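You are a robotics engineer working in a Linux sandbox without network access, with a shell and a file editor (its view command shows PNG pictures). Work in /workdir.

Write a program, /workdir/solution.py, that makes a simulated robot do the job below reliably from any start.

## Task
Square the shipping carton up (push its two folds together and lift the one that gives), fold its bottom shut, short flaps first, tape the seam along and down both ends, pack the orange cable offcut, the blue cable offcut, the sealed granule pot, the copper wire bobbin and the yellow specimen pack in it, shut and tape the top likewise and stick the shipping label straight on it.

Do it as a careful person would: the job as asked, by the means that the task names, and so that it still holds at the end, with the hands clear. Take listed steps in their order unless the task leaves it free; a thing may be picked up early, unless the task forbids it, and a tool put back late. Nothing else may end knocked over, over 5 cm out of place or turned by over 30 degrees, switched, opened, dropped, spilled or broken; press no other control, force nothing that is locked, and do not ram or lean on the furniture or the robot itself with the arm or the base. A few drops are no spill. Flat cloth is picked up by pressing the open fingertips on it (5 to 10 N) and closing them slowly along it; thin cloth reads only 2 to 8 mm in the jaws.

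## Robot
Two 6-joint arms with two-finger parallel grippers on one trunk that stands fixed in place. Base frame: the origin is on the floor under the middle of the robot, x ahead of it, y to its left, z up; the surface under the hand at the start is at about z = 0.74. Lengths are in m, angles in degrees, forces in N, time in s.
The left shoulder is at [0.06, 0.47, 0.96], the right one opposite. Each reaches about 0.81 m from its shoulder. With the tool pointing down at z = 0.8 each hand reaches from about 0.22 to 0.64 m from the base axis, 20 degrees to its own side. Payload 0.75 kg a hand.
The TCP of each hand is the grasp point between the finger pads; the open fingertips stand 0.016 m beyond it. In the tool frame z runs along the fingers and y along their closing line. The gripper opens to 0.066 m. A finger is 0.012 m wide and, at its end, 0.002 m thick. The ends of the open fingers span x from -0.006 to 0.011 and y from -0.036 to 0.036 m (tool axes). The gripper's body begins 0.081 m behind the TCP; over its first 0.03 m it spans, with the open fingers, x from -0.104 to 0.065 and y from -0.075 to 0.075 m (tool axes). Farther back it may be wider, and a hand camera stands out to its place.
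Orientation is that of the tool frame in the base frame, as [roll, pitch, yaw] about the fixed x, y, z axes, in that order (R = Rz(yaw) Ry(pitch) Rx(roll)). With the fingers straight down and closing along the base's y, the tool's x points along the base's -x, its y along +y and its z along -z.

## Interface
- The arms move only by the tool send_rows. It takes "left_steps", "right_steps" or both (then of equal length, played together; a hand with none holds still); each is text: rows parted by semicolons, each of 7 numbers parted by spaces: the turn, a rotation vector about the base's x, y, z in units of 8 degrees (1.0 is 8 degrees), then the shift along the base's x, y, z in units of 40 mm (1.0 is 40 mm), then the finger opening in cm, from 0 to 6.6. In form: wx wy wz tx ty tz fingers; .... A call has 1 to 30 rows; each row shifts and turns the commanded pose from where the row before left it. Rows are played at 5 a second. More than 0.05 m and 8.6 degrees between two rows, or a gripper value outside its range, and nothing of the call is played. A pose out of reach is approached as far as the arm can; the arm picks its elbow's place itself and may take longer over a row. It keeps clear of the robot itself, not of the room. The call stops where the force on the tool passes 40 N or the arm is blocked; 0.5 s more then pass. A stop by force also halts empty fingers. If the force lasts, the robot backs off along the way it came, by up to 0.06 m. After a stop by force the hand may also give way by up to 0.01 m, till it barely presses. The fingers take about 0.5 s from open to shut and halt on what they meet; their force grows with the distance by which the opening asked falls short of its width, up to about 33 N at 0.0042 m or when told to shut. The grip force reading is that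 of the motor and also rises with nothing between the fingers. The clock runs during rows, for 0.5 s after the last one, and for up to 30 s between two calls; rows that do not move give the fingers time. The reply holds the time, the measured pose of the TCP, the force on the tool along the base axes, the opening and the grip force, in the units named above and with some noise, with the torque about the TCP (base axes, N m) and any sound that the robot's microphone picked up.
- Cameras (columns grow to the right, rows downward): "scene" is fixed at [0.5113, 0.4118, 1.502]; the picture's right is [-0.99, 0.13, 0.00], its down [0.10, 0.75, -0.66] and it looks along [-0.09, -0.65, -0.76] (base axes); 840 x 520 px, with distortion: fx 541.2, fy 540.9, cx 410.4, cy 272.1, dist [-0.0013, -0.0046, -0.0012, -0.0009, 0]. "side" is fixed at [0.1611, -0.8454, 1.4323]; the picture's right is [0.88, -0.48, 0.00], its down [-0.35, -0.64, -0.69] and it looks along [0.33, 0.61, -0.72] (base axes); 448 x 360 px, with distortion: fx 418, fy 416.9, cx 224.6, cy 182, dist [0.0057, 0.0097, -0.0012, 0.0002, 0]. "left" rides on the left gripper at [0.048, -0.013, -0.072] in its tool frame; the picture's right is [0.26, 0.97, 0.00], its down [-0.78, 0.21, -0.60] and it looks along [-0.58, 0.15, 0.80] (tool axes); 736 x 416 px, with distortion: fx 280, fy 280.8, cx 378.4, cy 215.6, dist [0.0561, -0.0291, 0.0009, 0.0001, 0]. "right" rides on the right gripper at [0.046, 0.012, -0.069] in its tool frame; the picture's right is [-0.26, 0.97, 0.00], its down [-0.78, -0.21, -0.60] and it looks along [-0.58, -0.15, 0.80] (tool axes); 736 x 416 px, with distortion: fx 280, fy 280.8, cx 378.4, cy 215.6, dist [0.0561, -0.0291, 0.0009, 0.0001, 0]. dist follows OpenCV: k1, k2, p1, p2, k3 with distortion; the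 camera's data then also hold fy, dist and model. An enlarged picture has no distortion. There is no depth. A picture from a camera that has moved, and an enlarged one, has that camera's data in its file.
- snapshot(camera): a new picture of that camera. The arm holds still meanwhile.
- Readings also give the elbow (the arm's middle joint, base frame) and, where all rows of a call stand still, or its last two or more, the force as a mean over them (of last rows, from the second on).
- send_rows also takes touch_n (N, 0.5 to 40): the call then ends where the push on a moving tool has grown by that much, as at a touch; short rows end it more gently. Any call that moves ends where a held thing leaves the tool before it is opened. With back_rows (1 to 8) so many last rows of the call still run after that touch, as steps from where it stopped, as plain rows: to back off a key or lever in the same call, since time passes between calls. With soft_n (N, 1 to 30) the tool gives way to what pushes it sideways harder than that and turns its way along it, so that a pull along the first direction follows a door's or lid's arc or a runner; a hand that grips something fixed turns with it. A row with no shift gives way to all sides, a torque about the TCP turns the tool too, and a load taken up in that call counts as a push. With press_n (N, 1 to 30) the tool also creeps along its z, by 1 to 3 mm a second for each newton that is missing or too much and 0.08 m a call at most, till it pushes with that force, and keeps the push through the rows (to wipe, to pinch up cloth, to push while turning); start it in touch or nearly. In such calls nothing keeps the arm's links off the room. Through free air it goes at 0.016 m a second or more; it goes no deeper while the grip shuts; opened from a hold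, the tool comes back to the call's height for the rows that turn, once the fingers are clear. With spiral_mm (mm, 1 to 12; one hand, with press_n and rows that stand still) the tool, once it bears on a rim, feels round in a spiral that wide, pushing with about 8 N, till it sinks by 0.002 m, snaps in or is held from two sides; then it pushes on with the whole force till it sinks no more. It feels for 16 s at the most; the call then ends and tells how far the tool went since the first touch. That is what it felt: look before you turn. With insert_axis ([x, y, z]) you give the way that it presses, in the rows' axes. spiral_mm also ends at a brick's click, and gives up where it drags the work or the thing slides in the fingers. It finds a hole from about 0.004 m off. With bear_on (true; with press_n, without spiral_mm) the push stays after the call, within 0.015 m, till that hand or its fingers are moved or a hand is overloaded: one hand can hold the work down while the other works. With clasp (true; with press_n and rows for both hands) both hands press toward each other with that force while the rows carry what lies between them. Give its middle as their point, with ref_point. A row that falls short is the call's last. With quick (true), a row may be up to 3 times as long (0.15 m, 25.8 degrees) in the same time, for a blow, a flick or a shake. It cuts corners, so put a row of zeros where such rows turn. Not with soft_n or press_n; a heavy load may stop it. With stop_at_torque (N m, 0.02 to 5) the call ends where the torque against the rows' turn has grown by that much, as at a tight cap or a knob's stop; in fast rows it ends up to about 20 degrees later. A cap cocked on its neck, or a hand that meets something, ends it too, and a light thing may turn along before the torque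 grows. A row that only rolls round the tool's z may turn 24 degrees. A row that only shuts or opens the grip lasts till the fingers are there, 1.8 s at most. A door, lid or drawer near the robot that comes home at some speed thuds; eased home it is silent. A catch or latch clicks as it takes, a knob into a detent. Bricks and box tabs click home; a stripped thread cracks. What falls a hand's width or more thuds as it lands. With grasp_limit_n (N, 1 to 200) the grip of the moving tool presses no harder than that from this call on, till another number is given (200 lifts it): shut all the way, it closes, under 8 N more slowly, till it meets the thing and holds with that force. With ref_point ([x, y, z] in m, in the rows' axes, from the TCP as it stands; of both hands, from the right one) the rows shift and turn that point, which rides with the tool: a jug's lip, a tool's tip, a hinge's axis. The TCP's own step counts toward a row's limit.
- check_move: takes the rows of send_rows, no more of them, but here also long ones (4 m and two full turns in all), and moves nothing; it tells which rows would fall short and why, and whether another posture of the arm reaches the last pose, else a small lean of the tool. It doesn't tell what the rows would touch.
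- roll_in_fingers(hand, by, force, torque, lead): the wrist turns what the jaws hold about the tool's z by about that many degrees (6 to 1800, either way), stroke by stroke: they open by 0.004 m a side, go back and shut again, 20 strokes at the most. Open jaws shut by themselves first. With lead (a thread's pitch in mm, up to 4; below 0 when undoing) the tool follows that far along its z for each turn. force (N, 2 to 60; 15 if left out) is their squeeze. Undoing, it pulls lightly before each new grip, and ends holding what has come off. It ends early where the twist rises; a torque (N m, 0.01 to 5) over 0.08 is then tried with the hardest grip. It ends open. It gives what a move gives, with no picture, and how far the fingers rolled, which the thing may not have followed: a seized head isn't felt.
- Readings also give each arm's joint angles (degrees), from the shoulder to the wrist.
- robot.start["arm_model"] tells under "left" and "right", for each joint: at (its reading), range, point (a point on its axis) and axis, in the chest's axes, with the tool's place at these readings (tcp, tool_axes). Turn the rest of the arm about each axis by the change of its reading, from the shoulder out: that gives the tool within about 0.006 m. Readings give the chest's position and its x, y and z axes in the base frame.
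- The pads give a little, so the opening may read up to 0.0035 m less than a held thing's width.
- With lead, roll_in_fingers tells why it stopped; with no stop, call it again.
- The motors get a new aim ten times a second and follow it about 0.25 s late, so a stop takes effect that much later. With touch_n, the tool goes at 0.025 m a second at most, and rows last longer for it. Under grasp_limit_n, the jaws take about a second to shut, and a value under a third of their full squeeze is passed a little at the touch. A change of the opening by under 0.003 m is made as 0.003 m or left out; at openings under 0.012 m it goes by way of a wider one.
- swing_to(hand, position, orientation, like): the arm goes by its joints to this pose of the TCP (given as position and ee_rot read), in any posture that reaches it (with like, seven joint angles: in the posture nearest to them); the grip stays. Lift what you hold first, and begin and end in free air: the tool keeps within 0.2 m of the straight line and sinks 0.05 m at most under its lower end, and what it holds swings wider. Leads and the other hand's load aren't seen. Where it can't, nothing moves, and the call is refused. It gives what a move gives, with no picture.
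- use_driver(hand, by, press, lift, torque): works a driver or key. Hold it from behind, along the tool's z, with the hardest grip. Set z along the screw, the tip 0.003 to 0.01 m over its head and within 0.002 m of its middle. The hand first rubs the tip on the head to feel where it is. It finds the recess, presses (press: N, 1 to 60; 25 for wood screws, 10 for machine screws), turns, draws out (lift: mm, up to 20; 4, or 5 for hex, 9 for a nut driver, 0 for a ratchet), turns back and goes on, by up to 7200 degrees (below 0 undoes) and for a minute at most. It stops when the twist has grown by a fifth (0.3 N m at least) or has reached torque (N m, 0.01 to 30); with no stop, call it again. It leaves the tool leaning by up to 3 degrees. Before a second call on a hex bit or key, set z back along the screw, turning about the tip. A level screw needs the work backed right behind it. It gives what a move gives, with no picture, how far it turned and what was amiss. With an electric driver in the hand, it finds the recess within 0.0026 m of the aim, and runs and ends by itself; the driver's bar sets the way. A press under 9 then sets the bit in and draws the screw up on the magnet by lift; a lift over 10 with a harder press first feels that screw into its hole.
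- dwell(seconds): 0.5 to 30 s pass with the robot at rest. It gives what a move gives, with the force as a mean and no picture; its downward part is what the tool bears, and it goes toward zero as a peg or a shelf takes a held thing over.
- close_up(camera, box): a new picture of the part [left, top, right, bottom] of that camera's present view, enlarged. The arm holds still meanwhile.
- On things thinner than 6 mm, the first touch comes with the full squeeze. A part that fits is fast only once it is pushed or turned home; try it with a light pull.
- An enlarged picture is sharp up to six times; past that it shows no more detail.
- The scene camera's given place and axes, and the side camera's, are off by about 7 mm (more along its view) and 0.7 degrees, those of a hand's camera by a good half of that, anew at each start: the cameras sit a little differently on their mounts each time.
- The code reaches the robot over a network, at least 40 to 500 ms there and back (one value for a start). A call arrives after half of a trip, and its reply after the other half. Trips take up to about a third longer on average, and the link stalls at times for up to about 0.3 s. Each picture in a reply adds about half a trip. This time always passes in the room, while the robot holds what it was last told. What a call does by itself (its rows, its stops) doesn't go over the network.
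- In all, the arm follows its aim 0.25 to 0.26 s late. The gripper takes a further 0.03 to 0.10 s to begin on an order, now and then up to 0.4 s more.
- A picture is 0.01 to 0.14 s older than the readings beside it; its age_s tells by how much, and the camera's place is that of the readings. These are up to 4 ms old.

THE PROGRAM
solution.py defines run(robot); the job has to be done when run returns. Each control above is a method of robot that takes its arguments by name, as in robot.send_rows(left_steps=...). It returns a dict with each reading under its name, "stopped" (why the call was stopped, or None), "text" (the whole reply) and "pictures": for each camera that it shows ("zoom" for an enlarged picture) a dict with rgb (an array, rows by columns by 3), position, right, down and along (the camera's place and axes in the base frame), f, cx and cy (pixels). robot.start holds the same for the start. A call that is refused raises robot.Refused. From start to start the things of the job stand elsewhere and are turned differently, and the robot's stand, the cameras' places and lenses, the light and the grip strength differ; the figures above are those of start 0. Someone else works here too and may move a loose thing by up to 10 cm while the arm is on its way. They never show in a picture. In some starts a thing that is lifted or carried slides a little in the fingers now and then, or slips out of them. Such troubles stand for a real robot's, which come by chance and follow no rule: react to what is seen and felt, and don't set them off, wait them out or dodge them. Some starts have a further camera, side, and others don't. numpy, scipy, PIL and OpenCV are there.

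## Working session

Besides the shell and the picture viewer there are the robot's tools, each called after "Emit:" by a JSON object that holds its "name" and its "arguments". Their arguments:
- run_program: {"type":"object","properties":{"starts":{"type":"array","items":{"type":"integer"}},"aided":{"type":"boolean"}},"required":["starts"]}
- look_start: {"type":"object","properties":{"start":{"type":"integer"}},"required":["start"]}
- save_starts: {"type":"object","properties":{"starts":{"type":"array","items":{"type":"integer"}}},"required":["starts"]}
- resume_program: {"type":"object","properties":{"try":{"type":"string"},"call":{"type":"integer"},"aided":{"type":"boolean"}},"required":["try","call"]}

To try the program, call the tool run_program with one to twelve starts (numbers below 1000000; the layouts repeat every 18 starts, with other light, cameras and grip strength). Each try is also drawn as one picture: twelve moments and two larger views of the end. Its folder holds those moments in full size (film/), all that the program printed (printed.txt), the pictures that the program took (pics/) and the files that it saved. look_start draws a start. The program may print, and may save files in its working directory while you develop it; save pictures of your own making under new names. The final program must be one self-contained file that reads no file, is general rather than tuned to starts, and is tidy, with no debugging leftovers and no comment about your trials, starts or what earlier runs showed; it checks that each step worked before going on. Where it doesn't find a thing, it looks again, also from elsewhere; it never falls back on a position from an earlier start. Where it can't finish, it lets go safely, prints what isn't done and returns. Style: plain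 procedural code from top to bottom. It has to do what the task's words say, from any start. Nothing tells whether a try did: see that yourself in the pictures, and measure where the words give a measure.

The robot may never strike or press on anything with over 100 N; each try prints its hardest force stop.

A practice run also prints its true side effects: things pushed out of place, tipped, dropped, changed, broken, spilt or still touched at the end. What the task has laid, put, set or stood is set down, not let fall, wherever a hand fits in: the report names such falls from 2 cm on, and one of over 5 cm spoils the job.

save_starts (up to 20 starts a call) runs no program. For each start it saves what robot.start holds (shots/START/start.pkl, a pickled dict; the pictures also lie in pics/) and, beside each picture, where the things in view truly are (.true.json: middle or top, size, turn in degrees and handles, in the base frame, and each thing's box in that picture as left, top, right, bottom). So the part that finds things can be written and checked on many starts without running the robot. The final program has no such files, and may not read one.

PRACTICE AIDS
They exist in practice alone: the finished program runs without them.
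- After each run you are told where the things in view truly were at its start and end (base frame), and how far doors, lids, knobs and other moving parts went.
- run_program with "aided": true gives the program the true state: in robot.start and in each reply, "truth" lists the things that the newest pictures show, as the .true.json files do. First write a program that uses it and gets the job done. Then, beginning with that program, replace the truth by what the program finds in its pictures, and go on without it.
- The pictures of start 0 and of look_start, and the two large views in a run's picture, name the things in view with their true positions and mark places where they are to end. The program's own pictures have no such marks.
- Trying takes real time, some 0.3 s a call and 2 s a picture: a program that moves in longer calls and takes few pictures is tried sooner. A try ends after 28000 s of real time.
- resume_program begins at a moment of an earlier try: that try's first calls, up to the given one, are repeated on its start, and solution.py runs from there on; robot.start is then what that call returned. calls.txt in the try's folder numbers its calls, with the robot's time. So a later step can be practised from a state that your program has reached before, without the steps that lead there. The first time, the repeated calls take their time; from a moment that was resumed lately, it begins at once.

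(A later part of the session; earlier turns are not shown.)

```bash
cd /workdir; cmp solution.py /tmp/solution_128.py && echo same; ls; ls -dt */ | head; wc solution.py; cat src/l_label.py
```

```text
same
__pycache__
b.sh
dev
g.sh
lib.py
mk.py
pics
runs
shots
solution.py
src
src_bak1
start0
shots/
runs/
__pycache__/
dev/
src/
src_bak1/
pics/
start0/
 2007 13085 96076 solution.py


# ---------------------------------------------------------------- the label

PINCH, LABEL_TILT = A([-0.045, 0.016, 0]), 82  # where on its free end it is pinched, from the side
BESIDE_SEAM = 0.041


def pinching(place, z, way, gap):
    """The waypoint at which the left hand pinches a label at this place and height; way is the hand's turn against it, and its roll."""
    return tip_at(frame(*place, z)(PINCH), tool(place[2] + way[0], LABEL_TILT, way[1]), gap)


def label_place():
    centre, az, e, n = carton_axes()
    return np.r_[(centre - 0.02 * e + BESIDE_SEAM * n)[:2], az]


def held_label(x, way):
    """The three parts of the pinched label in the tool frame, from how far it has slid and turned there, and how far it droops."""
    p, R, _ = pinching(np.zeros(3), 0, way, 0)
    level = R.T @ tool(way[0], 90, way[1])
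    corner, parts = frame(*x[:3], 0)(-X * LABEL[0] / 2 - PINCH), []
    for droop in (0, x[3], x[3] + x[4]):
        piece = block((0, LABEL[0] / 3), (-LABEL[1] / 2, LABEL[1] / 2), (0,)) @ (rot(Z, x[2]) @ rot(Y, droop)).T + corner
        corner = piece[2:].mean(0)
        parts.append(piece @ R @ level + TIP * Z)
    return parts


def take_label():
    """Pinch the label's free end, peel it off the feeder and hold it over the carton. Gives the way it is held and how it lies in the fingers."""
    for _ in range(4):
        travel(right=REST["right"])
        if not seek("label", [look_from("left", *vantage("left", S["clouds"]["label"], None, 60))]):
            search("label")
        place, goal, cloud = S["at"]["label"], label_place(), obstacles("label")
        way = max(product((-55, -45, -63, -35), (90, -90)), key=lambda way: min(0.012, margin(
            [("left", pinching(at, z, way, 0.024)) for at, z in ((place, LABEL[2]), (goal, carton_top() + 0.03))], cloud)))
        p, R, gap = pinching(place, LABEL[2] + 0.002, way, 0.024)
        if travel(left=(p - 0.04 * R[:, 2], R, gap)):
            continue
        settle(left=(p - 0.04 * R[:, 2], R))
        move("left", (p,), step=0.008, hold=1)
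        grip("left", 0, hold=4)
        move("left", *((p + Z * up - heading(place[2]) * back,) for up, back in ((0.012, 0.003), (0.027, 0.011), (0.047, 0.03), (0.1, 0.05))), step=0.006)
        hanging = A([0, 0, 0, 30, 15])
        S["load"]["left"] = np.concatenate(held_label(hanging, way))
        travel(left=pinching(goal, carton_top() + 0.075, way, 0))
        p, R = pose("left")
        for turn, slope in ((0, 70), (-40, 60), (30, 55)):
            view = look_from("right", *vantage("right", p + S["load"]["left"] @ R.T, goal[2] + 150 + turn, slope))
            x, _, agree = fit([view], lambda x: [("white", [p + part @ R.T for part in held_label(x, way)])], hanging, (0.006, 0.006, 8, 10, 10), (24, 16, 10, 6, 4, 3))
            if agree[0, 0] > max(20, 0.45 * agree[0, 1]):
                return way, x
        del S["load"]["left"]
        if not seek("label", [look_from("right", *vantage("right", S["clouds"]["label"], None, 60))]):
            return way, hanging
    raise Failed("the label could not be peeled off the feeder")


def stick_label():
    """Lay the label beside the seam, far end first, and press it down all over."""
    way, held = take_label()
    goal, top, e = label_place(), carton_top() - 0.004, heading(S["box"][2])
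    hand_at = np.r_[(frame(*goal)(PINCH) - rot(Z, goal[2] - held[2]) @ (PINCH + np.r_[held[:2], 0]))[:2], goal[2] - held[2]]

    def lowered(along, up, gap=0):
        return pinching(hand_at + along * e, top + up, way, gap)

    def pressing(along, press, gap=0.052):
        p = at_height(goal, top) + along * e
        return tip_at(p + Z * (-press * give("right", p) if press else 0.014), tool(goal[2] + 180, 20), gap)

    def dab(*alongs, gap=0.052):
        move("right", *(pressing(along, press, gap) for along in alongs for press in (0, 9, 9, 9, 0)), step=0.007)

    settle(left=lowered(0.018, 0.075)[:2])
    move("left", lowered(0.016, 0.05), lowered(0.008, 0.033), lowered(0, 0.015), step=0.004, hold=1)
    p, R, gap = pressing(0.044, 0)
    travel(right=(p + Z * 0.04, R, gap))
    dab(0.044, 0.028)
    move("right", pressing(0.006, 0), pressing(0.006, 9), step=0.007, hold=2)
    move("left", lowered(0, 0.02, 0.012), hold=3)
    move("left", shifted("left", -0.05 * S["aim"]["left"][1][:, 2]), step=0.005)
    let_go("left")
    dab(0.006, -0.012, -0.03, -0.046)
    dab(-0.046, -0.02, 0.01, 0.04, gap=0.02)
    move("right", shifted("right", Z * 0.08))


def check_label():
    see_carton(loose=1)
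    goal, top = label_place(), carton_top() - 0.004
    sheet = block(*A(LABEL[:2])[:, None] * [-0.5, 0.5], (0,))
    for hand, az in (("right", 80), ("left", -75), ("right", 40)):
        view = look_from(hand, *vantage(hand, frame(*goal, top)(sheet), az, 65))
        place = refine([view], lambda x: [("white", [frame(*x, top)(sheet)])], goal)
        if place is not None and abs(place[2] - goal[2]) < 6:
            return
    raise Failed("the label does not lie straight on the carton")
```

```bash
cd /workdir; ls -dt tries/* 2>/dev/null | head -30; ls -dt runs/* 2>/dev/null | head -30; cat /tmp/t5.py
```

```text
runs/128_start276
runs/128_start265
runs/128_start268
runs/128_start263
runs/128_start271
runs/128_start264
runs/128_start270
runs/128_start267
runs/128_start272
runs/128_start262
runs/128_start269
runs/128_start266
runs/127_start243
runs/126_start258
runs/126_start252
runs/126_start260
runs/126_start253
runs/126_start255
runs/126_start256
runs/126_start261
runs/126_start242
runs/126_start257
runs/126_start254
runs/126_start259
runs/126_start237
runs/125_start240
runs/125_start237
runs/125_start248
runs/125_start244
runs/125_start245
exec(open('/workdir/dev/rp.py').read())
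s=int(sys.argv[1]); replay('128' if s>261 else '126',s); offline_survey()
TR={262:(354,-155,-51,-141),263:(346,-163,-49,-139),264:(347,-158,-48,-140),265:(320,-191,-61,-154),266:(374,-157,-51,-143),267:(397,-160,-65,-141),268:(366,-159,-48,-139),269:(367,-156,-49,-142),270:(374,-165,-49,-141),271:(340,-165,-49,-141),272:(367,-152,-48,-138),276:(371,-155,-49,-137),252:(368,-160,-49,-140),253:(351,-164,-49,-140),255:(368,-153,-48,-140),256:(343,-158,-49,-138),257:(346,-157,-48,-140),258:(371,-157,-48,-139),259:(386,-158,-49,-139),260:(365,-154,-48,-139),261:(346,-148,-49,-142)}[s]
note_carton([TR[0]/1000,TR[1]/1000,TR[2],0,88,88,90,90] if s!=267 else [0.368,-0.159,-49,0,88,88,90,90],'upright')
def shape(x):
    middle = at_height(x, MIDDLE[S["stance"]])
    return [("card", [middle + (part - middle) * x[8] for part in carton_parts(x[:8], S["stance"])])]
def f(fs,loose=1):
    spread = [0.03, 0.03, 10, 0.3, *[loose] * 4, 0.015]
    V=[vw(k) for k in fs]; x=best_fit(V,shape,np.r_[S['box'],0.98],spread)
    return x,x is not None and fit(V,shape,x,spread,(4,3))[2].sum(0)
F=FILES[:-2] if s==267 else FILES
a,_=f(F[-9:-7],20); note_carton(a[:8]); b,g=f([F[-4]])
k=A([1000,1000,1]); print(s,'pair-true',a[:3]*k-TR[:3],'single-pair',None if b is None else (b-a)[:3]*k,g,'label off',TR[3]+90-TR[2],os.path.basename(F[-4]))
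```

```bash
cd /workdir; ls runs/128_start262 runs/128_start262/film; ls runs/128_start262/pics | tail -24; cat runs/128_start262/printed.txt; cat dev/rp.py; grep -n "def see_carton" -B42 -A32 solution.py
```

```text
runs/128_start262:
calls.txt
film
film.png
pics
printed.txt
solution.py

runs/128_start262/film:
00_0s.png
01_39s.png
02_98s.png
03_142s.png
04_221s.png
05_330s.png
06_409s.png
07_579s.png
08_795s.png
09_983s.png
10_1155s.png
11_1322s.png
500_right.json
500_right.png
512_left.json
512_left.png
545_right.json
545_right.png
547_left.json
547_left.png
548_right.json
548_right.png
550_left.json
550_left.png
552_right.json
552_right.png
556_left.json
556_left.png
565_right.json
565_right.png
583_left.json
583_left.png
584_right.json
584_right.png
586_right.json
586_right.png
The carton is packed, taped and labelled.
# rebuild the state of an unaided run from its pictures
exec(open('/workdir/dev/vt.py').read())
def replay(run,start):
    global FILES,EYE
    st=pickle.load(open(f'/workdir/shots/{start}/start.pkl','rb')); S.clear()
    class Rb: pass
    rb=Rb(); rb.start=st; begin(rb); S['reply']=dict(st); EYE={}
    for h in HANDS:
        p,R=reading(h); pic=st['pictures'][h]; EYE[h]=((A(pic['position'])-p)@R, R.T@A([pic[k] for k in('right','down','along')]).T)
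    FILES=sorted([f for f in glob.glob(f'/workdir/runs/{run}_start{start}/pics/*.png') if '/000' not in f])
def vw(f):
    if isinstance(f,int): f=[g for g in FILES if os.path.basename(g).startswith('%03d_'%f)][0]
    h='left' if 'left' in f else 'right'; pic=lib.loadpic(f); R=A([pic[k] for k in('right','down','along')]).T@EYE[h][1].T
    U,_,Vt=np.linalg.svd(R); R=U@Vt
    S['reply'].update({h+'_position':pic['position']-R@EYE[h][0],h+'_ee_rot':Rotation.from_matrix(R).as_euler('xyz',degrees=True),h+'_finger_gap':0.066})
    v=view_of(h,pic); v['file']=os.path.basename(f); return v
def offline_survey():
    global travel,look_from,search,SV
    it=iter(FILES); SV=[]
    keep=travel,look_from,search
    travel=lambda **k:None
    def look_from(h,*a):
        SV.append(vw(next(it))); return SV[-1]
    search=lambda n:print('search',n)
    survey(); travel,look_from,search=keep
1143-def note_carton(box, stance=None):
1144-    S["box"], S["stance"] = A(box, float), stance or S["stance"]
1145-    body, *flaps = carton_parts(S["box"], S["stance"])
1146-    faces = [body[[0, 1, 2, 3]], body[[4, 5, 6, 7]], body[[0, 1, 4, 5]], body[[2, 3, 6, 7]], *flaps]
1147-    S["clouds"]["carton"] = np.concatenate([np.linspace(np.linspace(a, b, 16), np.linspace(c, d, 16), 16).reshape(-1, 3) for a, b, c, d in faces])
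1148-    S["clouds"].pop("flat", None)
1149-
1150-
1151-def carton_axes():
1152-    """The carton's middle on the floor, its azimuth, and the directions along it and across it."""
1153-    x, y, az = S["box"][:3]
1154-    return A([x, y, 0]), az, heading(az), heading(az + 90)
1155-
1156-
1157-def best_fit(views, shape, guess, spread):
1158-    """Fit a shape near a guess and, unless its outline agrees well, from other places up to 0.1 m off. None if none agrees."""
1159-    best = (0.55, None)
1160-    for dx, dy in sorted(product((0, 0.07, -0.07), repeat=2), key=np.linalg.norm):
1161-        x, _, agree = fit(views, shape, guess + np.r_[dx, dy, np.zeros(len(guess) - 2)], spread, (36, 24, 16, 10, 6, 4, 3))
1162-        best = max(best, (agree[:, 0].sum() / max(60, agree[:, 1].sum()), x), key=lambda tried: tried[0])
1163-        if best[0] > 0.75:
1164-            break
1165-    return best[1]
1166-
1167-
1168-def sees_carton(hands=HANDS, loose=15):
1169-    """Look at the carton and note its pose and how its flaps stand; they may be as many degrees from their noted angles as loose says."""
1170-    def shape(x):
1171-        """Its seeming size is fitted too, since the cameras' distance is not known exactly."""
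1172-        middle = at_height(x, MIDDLE[S["stance"]])
1173-        return [("card", [middle + (part - middle) * x[8] for part in carton_parts(x[:8], S["stance"])])]
1174-
1175-    spread = [0.03, 0.03, 10, 0.3 if S["stance"] == "upright" else 6, *[loose] * 4, 0.015]
1176-    for turn, slope in ((0, 50), (25, 60), (-25, 40)):
1177-        travel(**{h: vantage(h, S["clouds"]["carton"], {"left": -75, "right": 80}[h] + turn, slope) for h in hands})
1178-        box = best_fit([look(h) for h in hands], shape, np.r_[S["box"], 0.98], spread)
1179-        if box is not None:
1180-            note_carton(box[:8])
1181-            return True
1182-    return False
1183-
1184-
1185:def see_carton(hands=HANDS, loose=15):
1186-    """If the carton is not near its noted place, it is sought all over the table."""
1187-    if sees_carton(hands, loose):
1188-        return
1189-    views, grid = [], plan_grid((0.1, 0.75), (-0.7, 0.45), MIDDLE[S["stance"]], 0.006)
1190-    for h in hands:
1191-        travel(**{h: REST[h]})
1192-    for h in hands:
1193-        views += [look_from(h, (0.26, SHOULDER[h][1] * k, 1.13), tool(0)) for k in (0.25, 0.7)]
1194-    rough, _ = best_place(votes_for(views, "card", grid), grid, patch(2 * HALF_LENGTH, 2 * HALF_WIDTH, 0.05), range(-150, 30, 6))
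1195-    for az in (rough[2], S["box"][2], S["box"][2] - 35, S["box"][2] + 35):
1196-        note_carton(np.r_[rough[:2], az, S["box"][3:]])
1197-        if sees_carton(hands, loose):
1198-            return
1199-    raise Failed("the carton was not found")
1200-
1201-
1202-def see_flat():
1203-    for turn, slope in ((0, 62), (25, 50), (-25, 70)):
1204-        views = [look_from("right", *vantage("right", S["clouds"]["flat"], 20 + turn, slope))]
1205-        flat = best_fit(views, flat_shape, S["at"]["flat"], (0.03, 0.03, 10))
1206-        if flat is not None:
1207-            return note("flat", flat)
1208-    raise Failed("the flat carton was not found")
1209-
1210-
1211-# ---------------------------------------------------------------- holding it between both hands
1212-
1213-STEEP_TILT, LOW_TILT, SPLAY = 40, 80, 30
1214-OFF_MIDDLE = 0.023  # how far from the middle of its walls' height the carton is clasped to be turned over
1215-SQUEEZE, CLASP_GAP = 0.006, 0.042  # how far into its wall each hand is sent at first, and how far its fingers are apart
1216-LIGHT, FIRM = 0.01, 0.018  # how far the two hands together are to stay behind their aims, to slide the carton and to lift it
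1217-CLASP_FORCE = 15  # but they push no harder than this
```

```bash
cd /workdir; python - <<'E'
import glob
from PIL import Image, ImageDraw
ds=sorted(glob.glob('runs/128_start*'))
for part,(a,b) in enumerate(((0,6),(6,12))):
    W,H=552,312
    im=Image.new('RGB',(3*W,6*H))
    for r,d in enumerate(ds[a:b]):
        F=sorted(f for f in glob.glob(d+'/pics/*.png') if '/000' not in f)
        if d.endswith('267'): F=F[:-2]
        for c,f in enumerate(F[-3:]):
            t=Image.open(f).convert('RGB').resize((W,H)); ImageDraw.Draw(t).text((4,4),d[-3:]+' '+f.split('/')[-1],fill=(255,0,0))
            im.paste(t,(c*W,r*H))
    im.save(f'/tmp/end{part}.png')
E
cat runs/128_start*/printed.txt; nproc
```

```text
The carton is packed, taped and labelled.
The carton is packed, taped and labelled.
The carton is packed, taped and labelled.
The carton is packed, taped and labelled.
The carton is packed, taped and labelled.
Stopped, since the label does not lie straight on the carton. Not done: label it.
The carton is packed, taped and labelled.
The carton is packed, taped and labelled.
The carton is packed, taped and labelled.
The carton is packed, taped and labelled.
The carton is packed, taped and labelled.
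The carton is packed, taped and labelled.
2
```

View /tmp/end0.png

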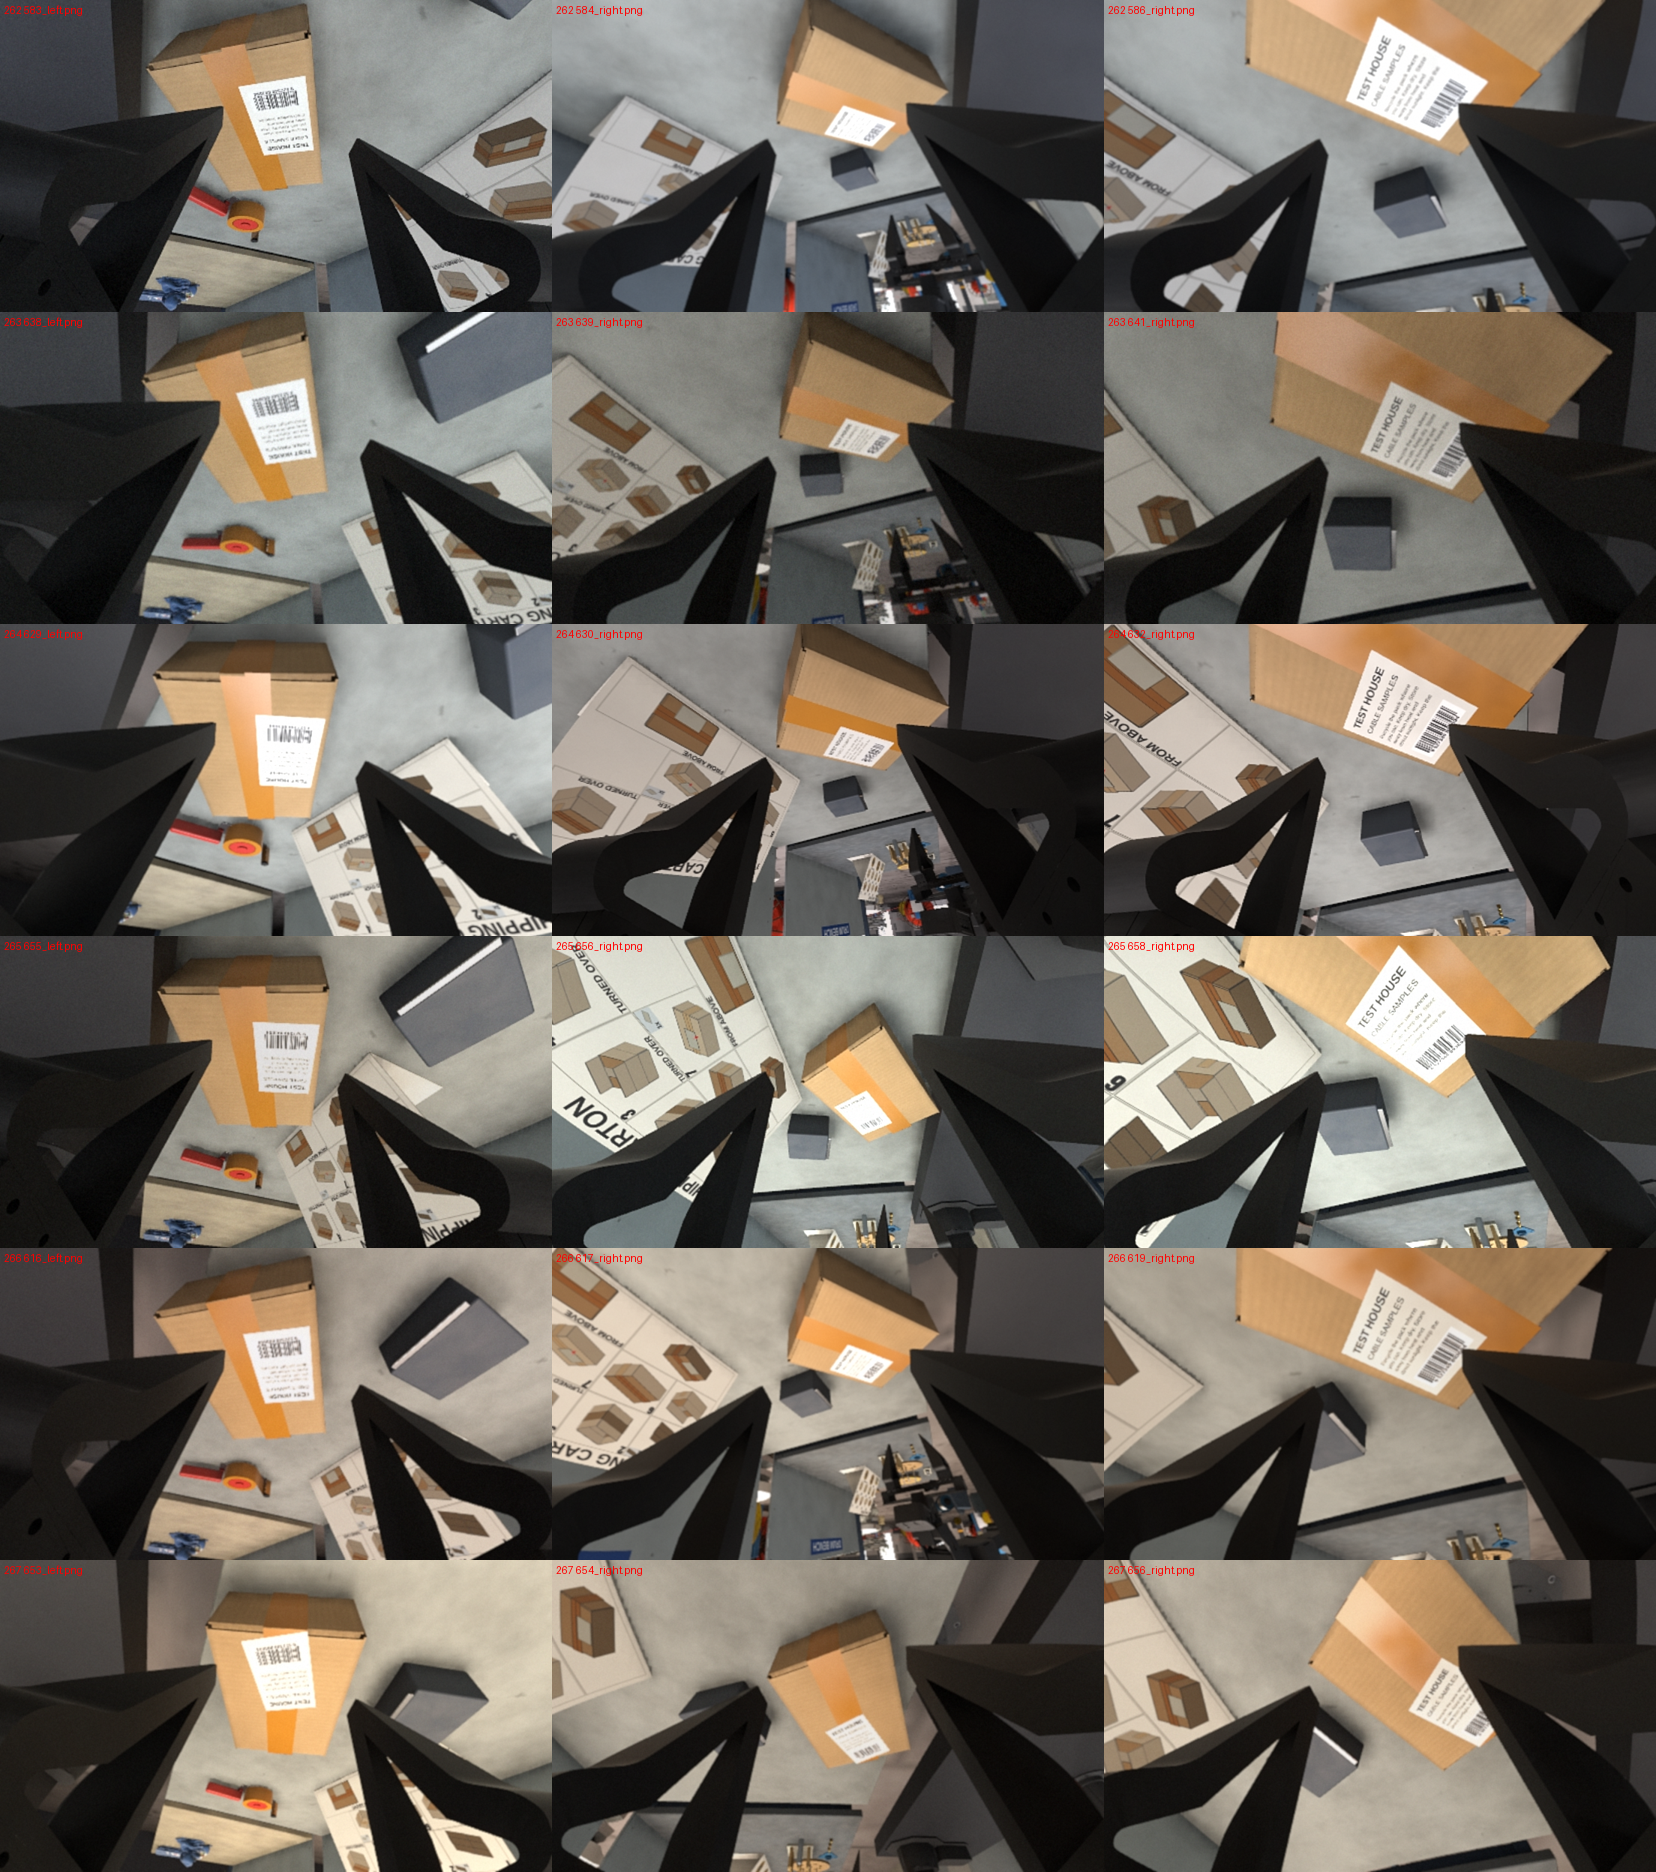

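View /tmp/end1.png

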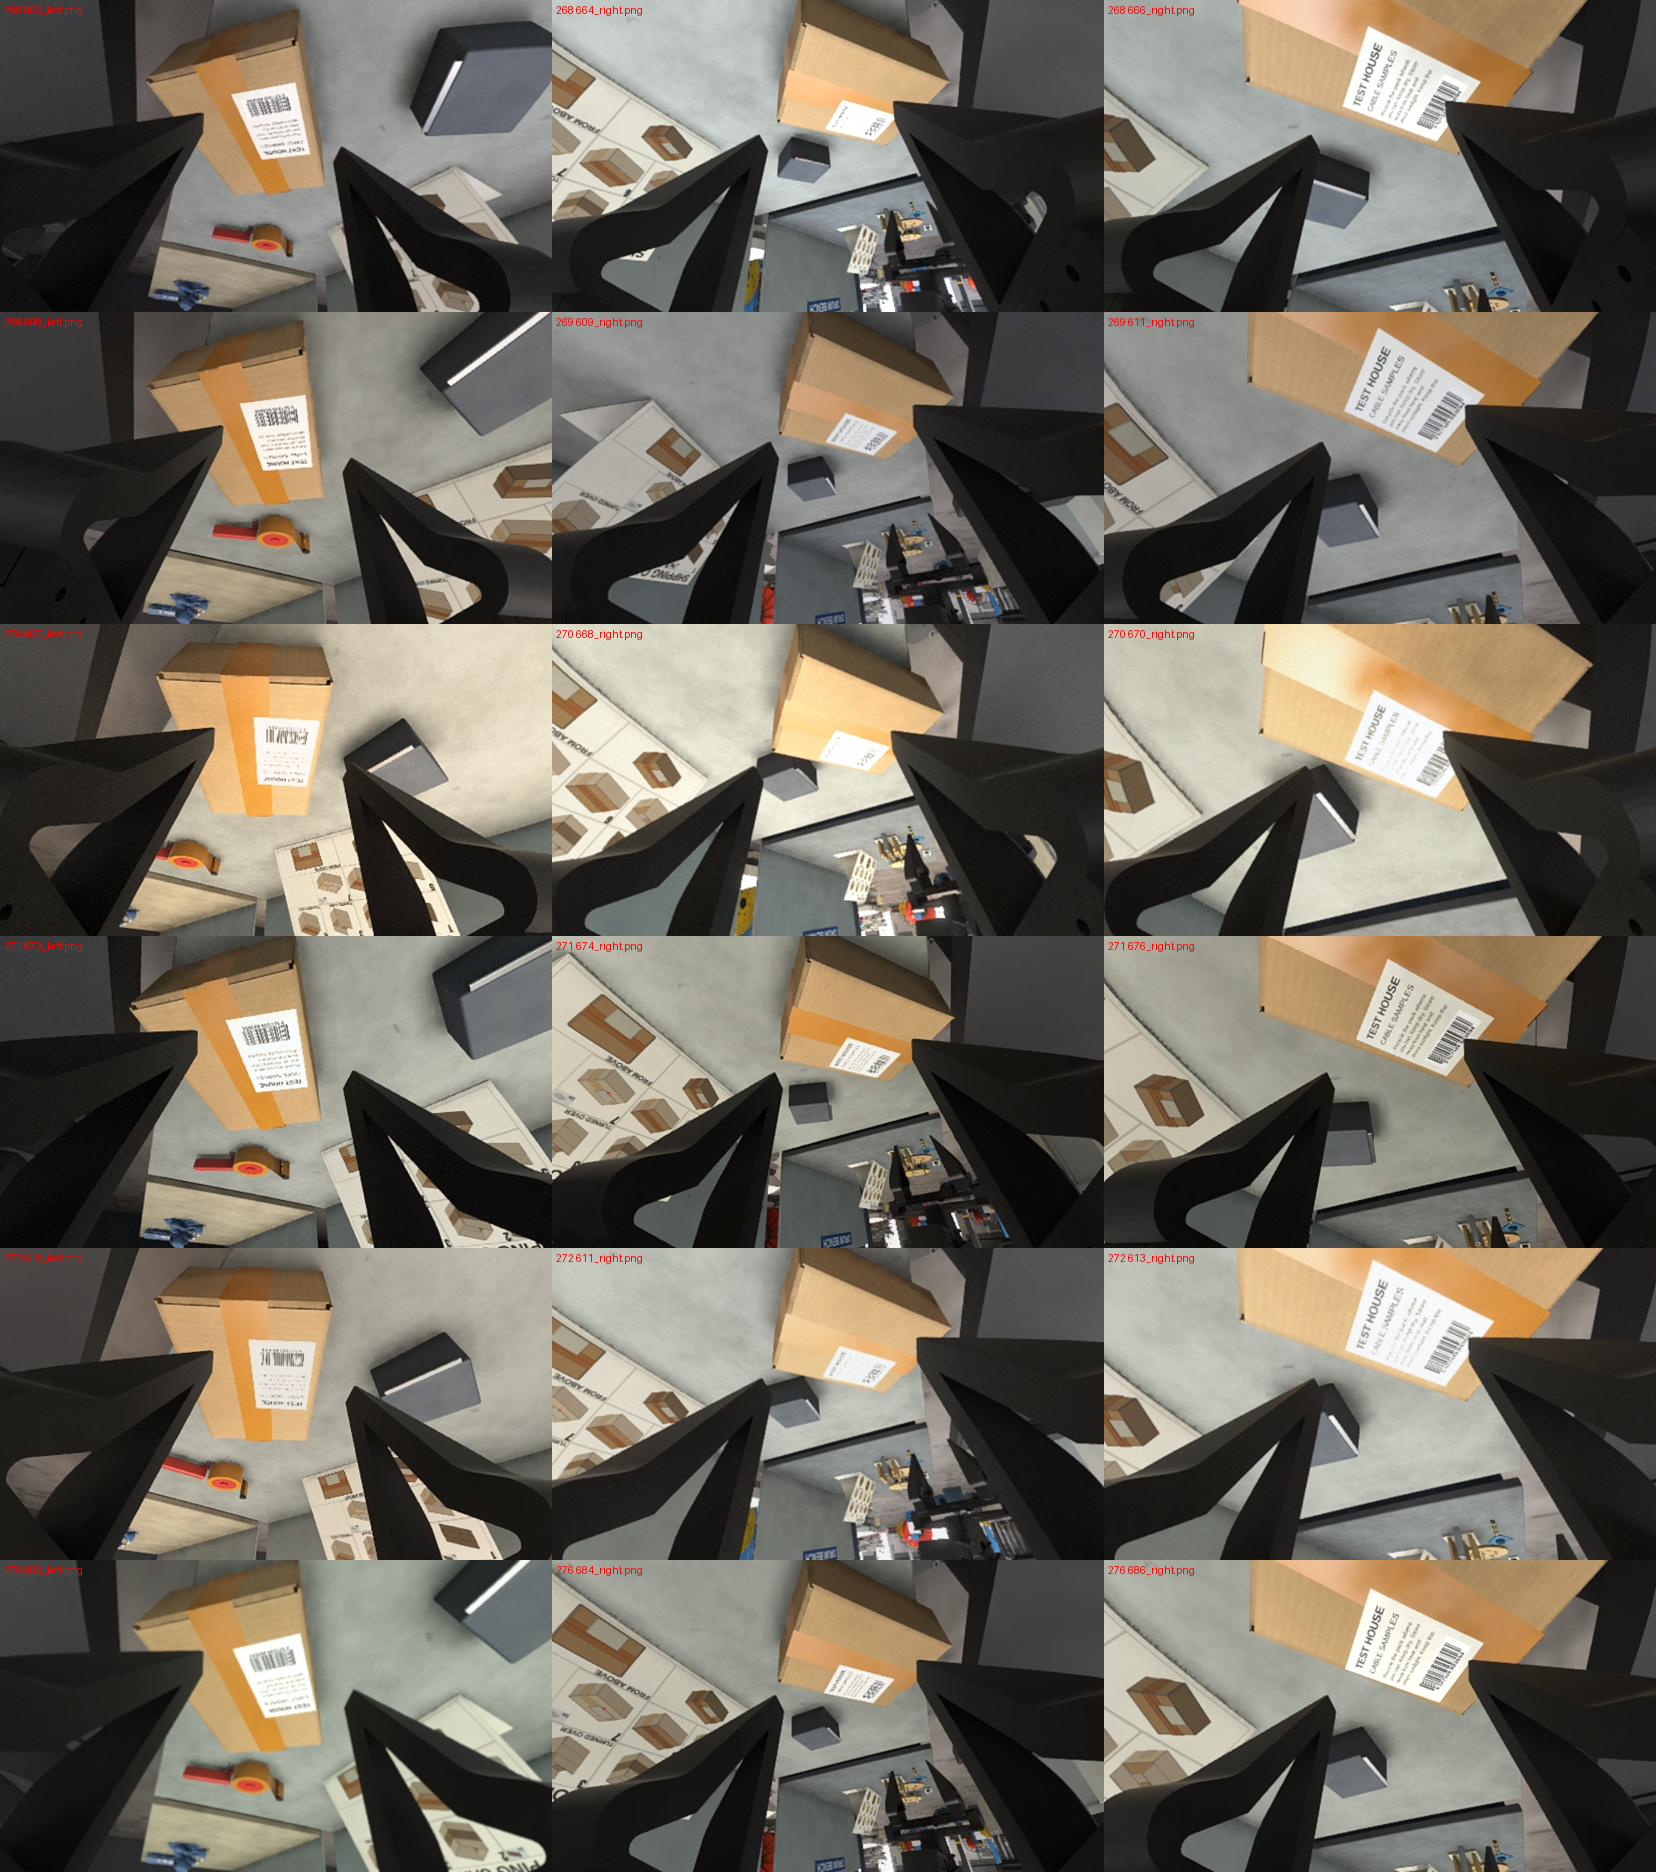

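```bash
cd /workdir; grep -n "def settle" -A26 solution.py; grep -n "^def travel" -A48 solution.py; grep -n "best_fit(" src/*.py; cat dev/ed.py; grep -n "^def fit" -A50 solution.py
```

```text
266:def settle(within=0.003, **goals):
267-    """In free air, bring one hand or both exactly to a waypoint."""
268-    for _ in range(3):
269-        for h in goals:
270-            rebase(h)
271-        off = {h: [goal] for h, goal in goals.items() if np.linalg.norm(goal[0] - pose(h)[0]) > within
272-               or (len(goal) > 1 and np.linalg.norm(turn_between(pose(h)[1], goal[1])) > 1.5)}
273-        if not off or go(step=0.01, turn=3, **off):
274-            return
275-
276-
277-def arc(hand, start, p, R, gap=None):
278-    """Waypoints through free air: the wrist joints turn evenly while the TCP goes in a straight line."""
279-    error, way = S["error"][hand][:6], []
280-    q0, q1 = [wrap(joints_for(hand, *end)[0] - error) + error for end in (start[:2], (p, R))]
281-    for k in np.linspace(0, 1, int(max(np.abs(q1 - q0).max() / 8, np.linalg.norm(p - start[0]) / 0.04)) + 2)[1:]:
282-        by_joints, facing = pose_for(hand, q0 + (q1 - q0) * k)
283-        straight = start[0] + (A(p) - start[0]) * k
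284-        way.append((straight if leeway(hand, straight, facing) > 0 else by_joints, facing, gap))
285-    return way
286-
287-
288-def begin(robot):
289-    S.update({key: {} for key in ("aim", "command", "slack", "bias", "gap", "error", "grey", "fingers", "eye", "at", "clouds", "load")})
290-    S.update(robot=robot, reply=robot.start, heard="", packed=[], fallen=False)
291-    for hand in HANDS:
292-        S["error"][hand], S["gap"][hand] = np.zeros(15), opening(hand)
781:def travel(left=None, right=None):
782-    """Take one hand or both through free air to a waypoint, if need be by way of their rest. Gives None, or why they did not get there."""
783-    goals = {h: point for h, point in zip(HANDS, (left, right)) if point}
784-    for by_rest in (False, False, True):
785-        if by_rest:
786-            go(**{h: route(h, *REST[h][:2]) for h in goals})
787-        why = go(**{h: route(h, *point) for h, point in goals.items()})
788-        if not why or "out of reach" not in why:
789-            break
790-    if not why:
791-        for h in goals:
792-            rebase(h)
793-    return why
794-
795-
796-def give_way_to(hand):
797-    """Take the other hand to its rest."""
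798-    travel(**{h: REST[h] for h in HANDS if h != hand})
799-
800-
801-def vantage(hand, points, az=None, slope=55):
802-    """A free waypoint from which the hand's camera has these points in sight, looking about toward az and down by slope."""
803-    points = points[::len(points) // 60 + 1]
804-    target, eye, cloud, ways = (points.min(0) + points.max(0)) / 2, S["eye"][hand], obstacles(), []
805-    az = azimuth(target - SHOULDER[hand]) if az is None else az
806-    for turn, steeper, aside in product(range(-45, 46, 15), (-20, -10, 0, 10, 20), (2, 10, 18)):
807-        R, sight = tool(az + turn, 54 - slope - steeper + aside), heading(az + turn) * cos(slope + steeper) - Z * sin(slope + steeper)
808-        for distance in (0.22, 0.28, 0.34, 0.4, 0.46, 0.52, 0.58):
809-            view = dict(eye, given=(target - distance * sight, R @ eye["given"][1]))
810-            pixels = project(view, points)[None]
811-            worth = 2 * in_frame(view, pixels).mean() + in_sight(view, pixels).mean() - abs(turn) / 300 - abs(steeper) / 200 - 0.6 * distance
812-            ways.append((worth, view["given"][0] - R @ eye["given"][0], R))
813-    for _, p, R in sorted(ways, key=lambda way: -way[0]):
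814-        if p[0] > 0.2 and p[2] > 0.86 and reaches(hand, p, R) and room(p, R, OPEN, cloud) > 0.03:
815-            return p, R, OPEN
816-    return REST[hand]
817-
818-
819-def around(place, size):
820-    """Points on the table around a place."""
821-    return plan_grid(place[0] + A([-size, size]), place[1] + A([-size, size]), TABLE + 0.02, size / 3).reshape(-1, 3)
822-
823-
824-def look_from(hand, p, R, gap=OPEN):
825-    travel(**{hand: (A(p), R, gap)})
826-    return look(hand)
827-
828-
829-# ---------------------------------------------------------------- the survey
src/g_carton.py:37:def best_fit(views, shape, guess, spread):
src/g_carton.py:58:        box = best_fit([look(h) for h in hands], shape, np.r_[S["box"], 0.98], spread)
src/g_carton.py:85:        flat = best_fit(views, flat_shape, S["at"]["flat"], (0.03, 0.03, 10))
def sub(f,a,b):
    f='/workdir/src/'+f if '/' not in f else f
    s=open(f).read(); assert s.count(a)==1,(f,s.count(a),a); open(f,'w').write(s.replace(a,b))
def between(f,a,b,new):
    f='/workdir/src/'+f if '/' not in f else f
    s=open(f).read(); i=s.index(a); j=s.index(b,i) if b else len(s); open(f,'w').write(s[:i]+new+s[j:])
433:def fit(views, shape, guess, spread, widths=(20, 12, 6, 3), errors=None, more=None):
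434-    """Fit the parameters of a shape, a list of (colour, convex parts), to its outlines in the views.
435-
436-    Gives the parameters, how far each may still be off, and for each view how many outline points agree and how many were seen."""
437-    guess, spread = A(guess, float), A(spread, float)
438-    x = guess.copy()
439-
440-    def drawn(x):
441-        bodies = [(colour, np.concatenate(parts), [len(part) for part in parts]) for colour, parts in shape(x)]
442-        return [(view, project(view, points, errors and errors(x)[view["camera"]]), sizes, colour)
443-                for view in views for colour, points, sizes in bodies]
444-
445-    def misses(x):
446-        return [((c[i] * (1 - t) + c[j] * t - edges) * normals).sum(1) for (_, c, _, _), (i, j, t, edges, normals, _) in zip(drawn(x), matches)]
447-
448-    def misfit(x):
449-        return np.concatenate([*misses(x), more(x) if more else []])
450-
451-    for width in widths:
452-        matches = [match(*body, width) for body in drawn(x)]
453-        r = misfit(x)
454-        J = np.stack([(misfit(x + step) - r) / 0.01 for step in np.diag(spread) * 0.01], 1)
455-        move_by, held = np.zeros(len(x)), len(r) - (len(more(x)) if more else 0)
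456-        for scale in np.geomspace(width / 2, max(1, width / 6), 6):
457-            weights = np.r_[0.1 / (1 + ((r + J @ move_by)[:held] / scale) ** 2) ** 2 / max(1, width / 4), np.ones(len(r) - held)]
458-            H = J.T @ (J * weights[:, None]) + np.eye(len(x))
459-            move_by = -np.linalg.solve(H, J.T @ (weights * r) + (x - guess) / spread)
460-        x = x + move_by * spread
461-    agree = A([((np.abs(miss) < 2).sum(), m[5]) for miss, m in zip(misses(x), matches)]).reshape(len(views), -1, 2).sum(1)
462-    return x, np.sqrt(np.diag(np.linalg.inv(H))) * spread, agree
463-
464-
465-def frame(x, y, az, z=TABLE):
466-    """A function that takes points from a thing's own axes to the base frame."""
467-    R = rot(Z, az)
468-    return lambda points: A(points, float) @ R.T + [x, y, z]
469-
470-
471-def block(x, y, z):
472-    return A([(a, b, c) for a in x for b in y for c in z], float)
473-
474-
475-def drum(radius, z, centre=(0, 0), corners=16):
476-    return A([(centre[0] + radius * cos(a), centre[1] + radius * sin(a), h) for a in np.arange(corners) * 360 / corners for h in z])
477-
478-
479-# ---------------------------------------------------------------- calibration
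480-
481-ERROR_SPREAD = A([0.5, 0.5, 0.5, 2, 2, 2, 0.004, 0.004, 0.004, 0.002, 0.002, 0.006, 0.35, 0.35, 0.35])
482-FINGER_CORNERS = A([[0.0075, -0.033, 0.017], [0.0075, 0.033, 0.017]])
483-
```

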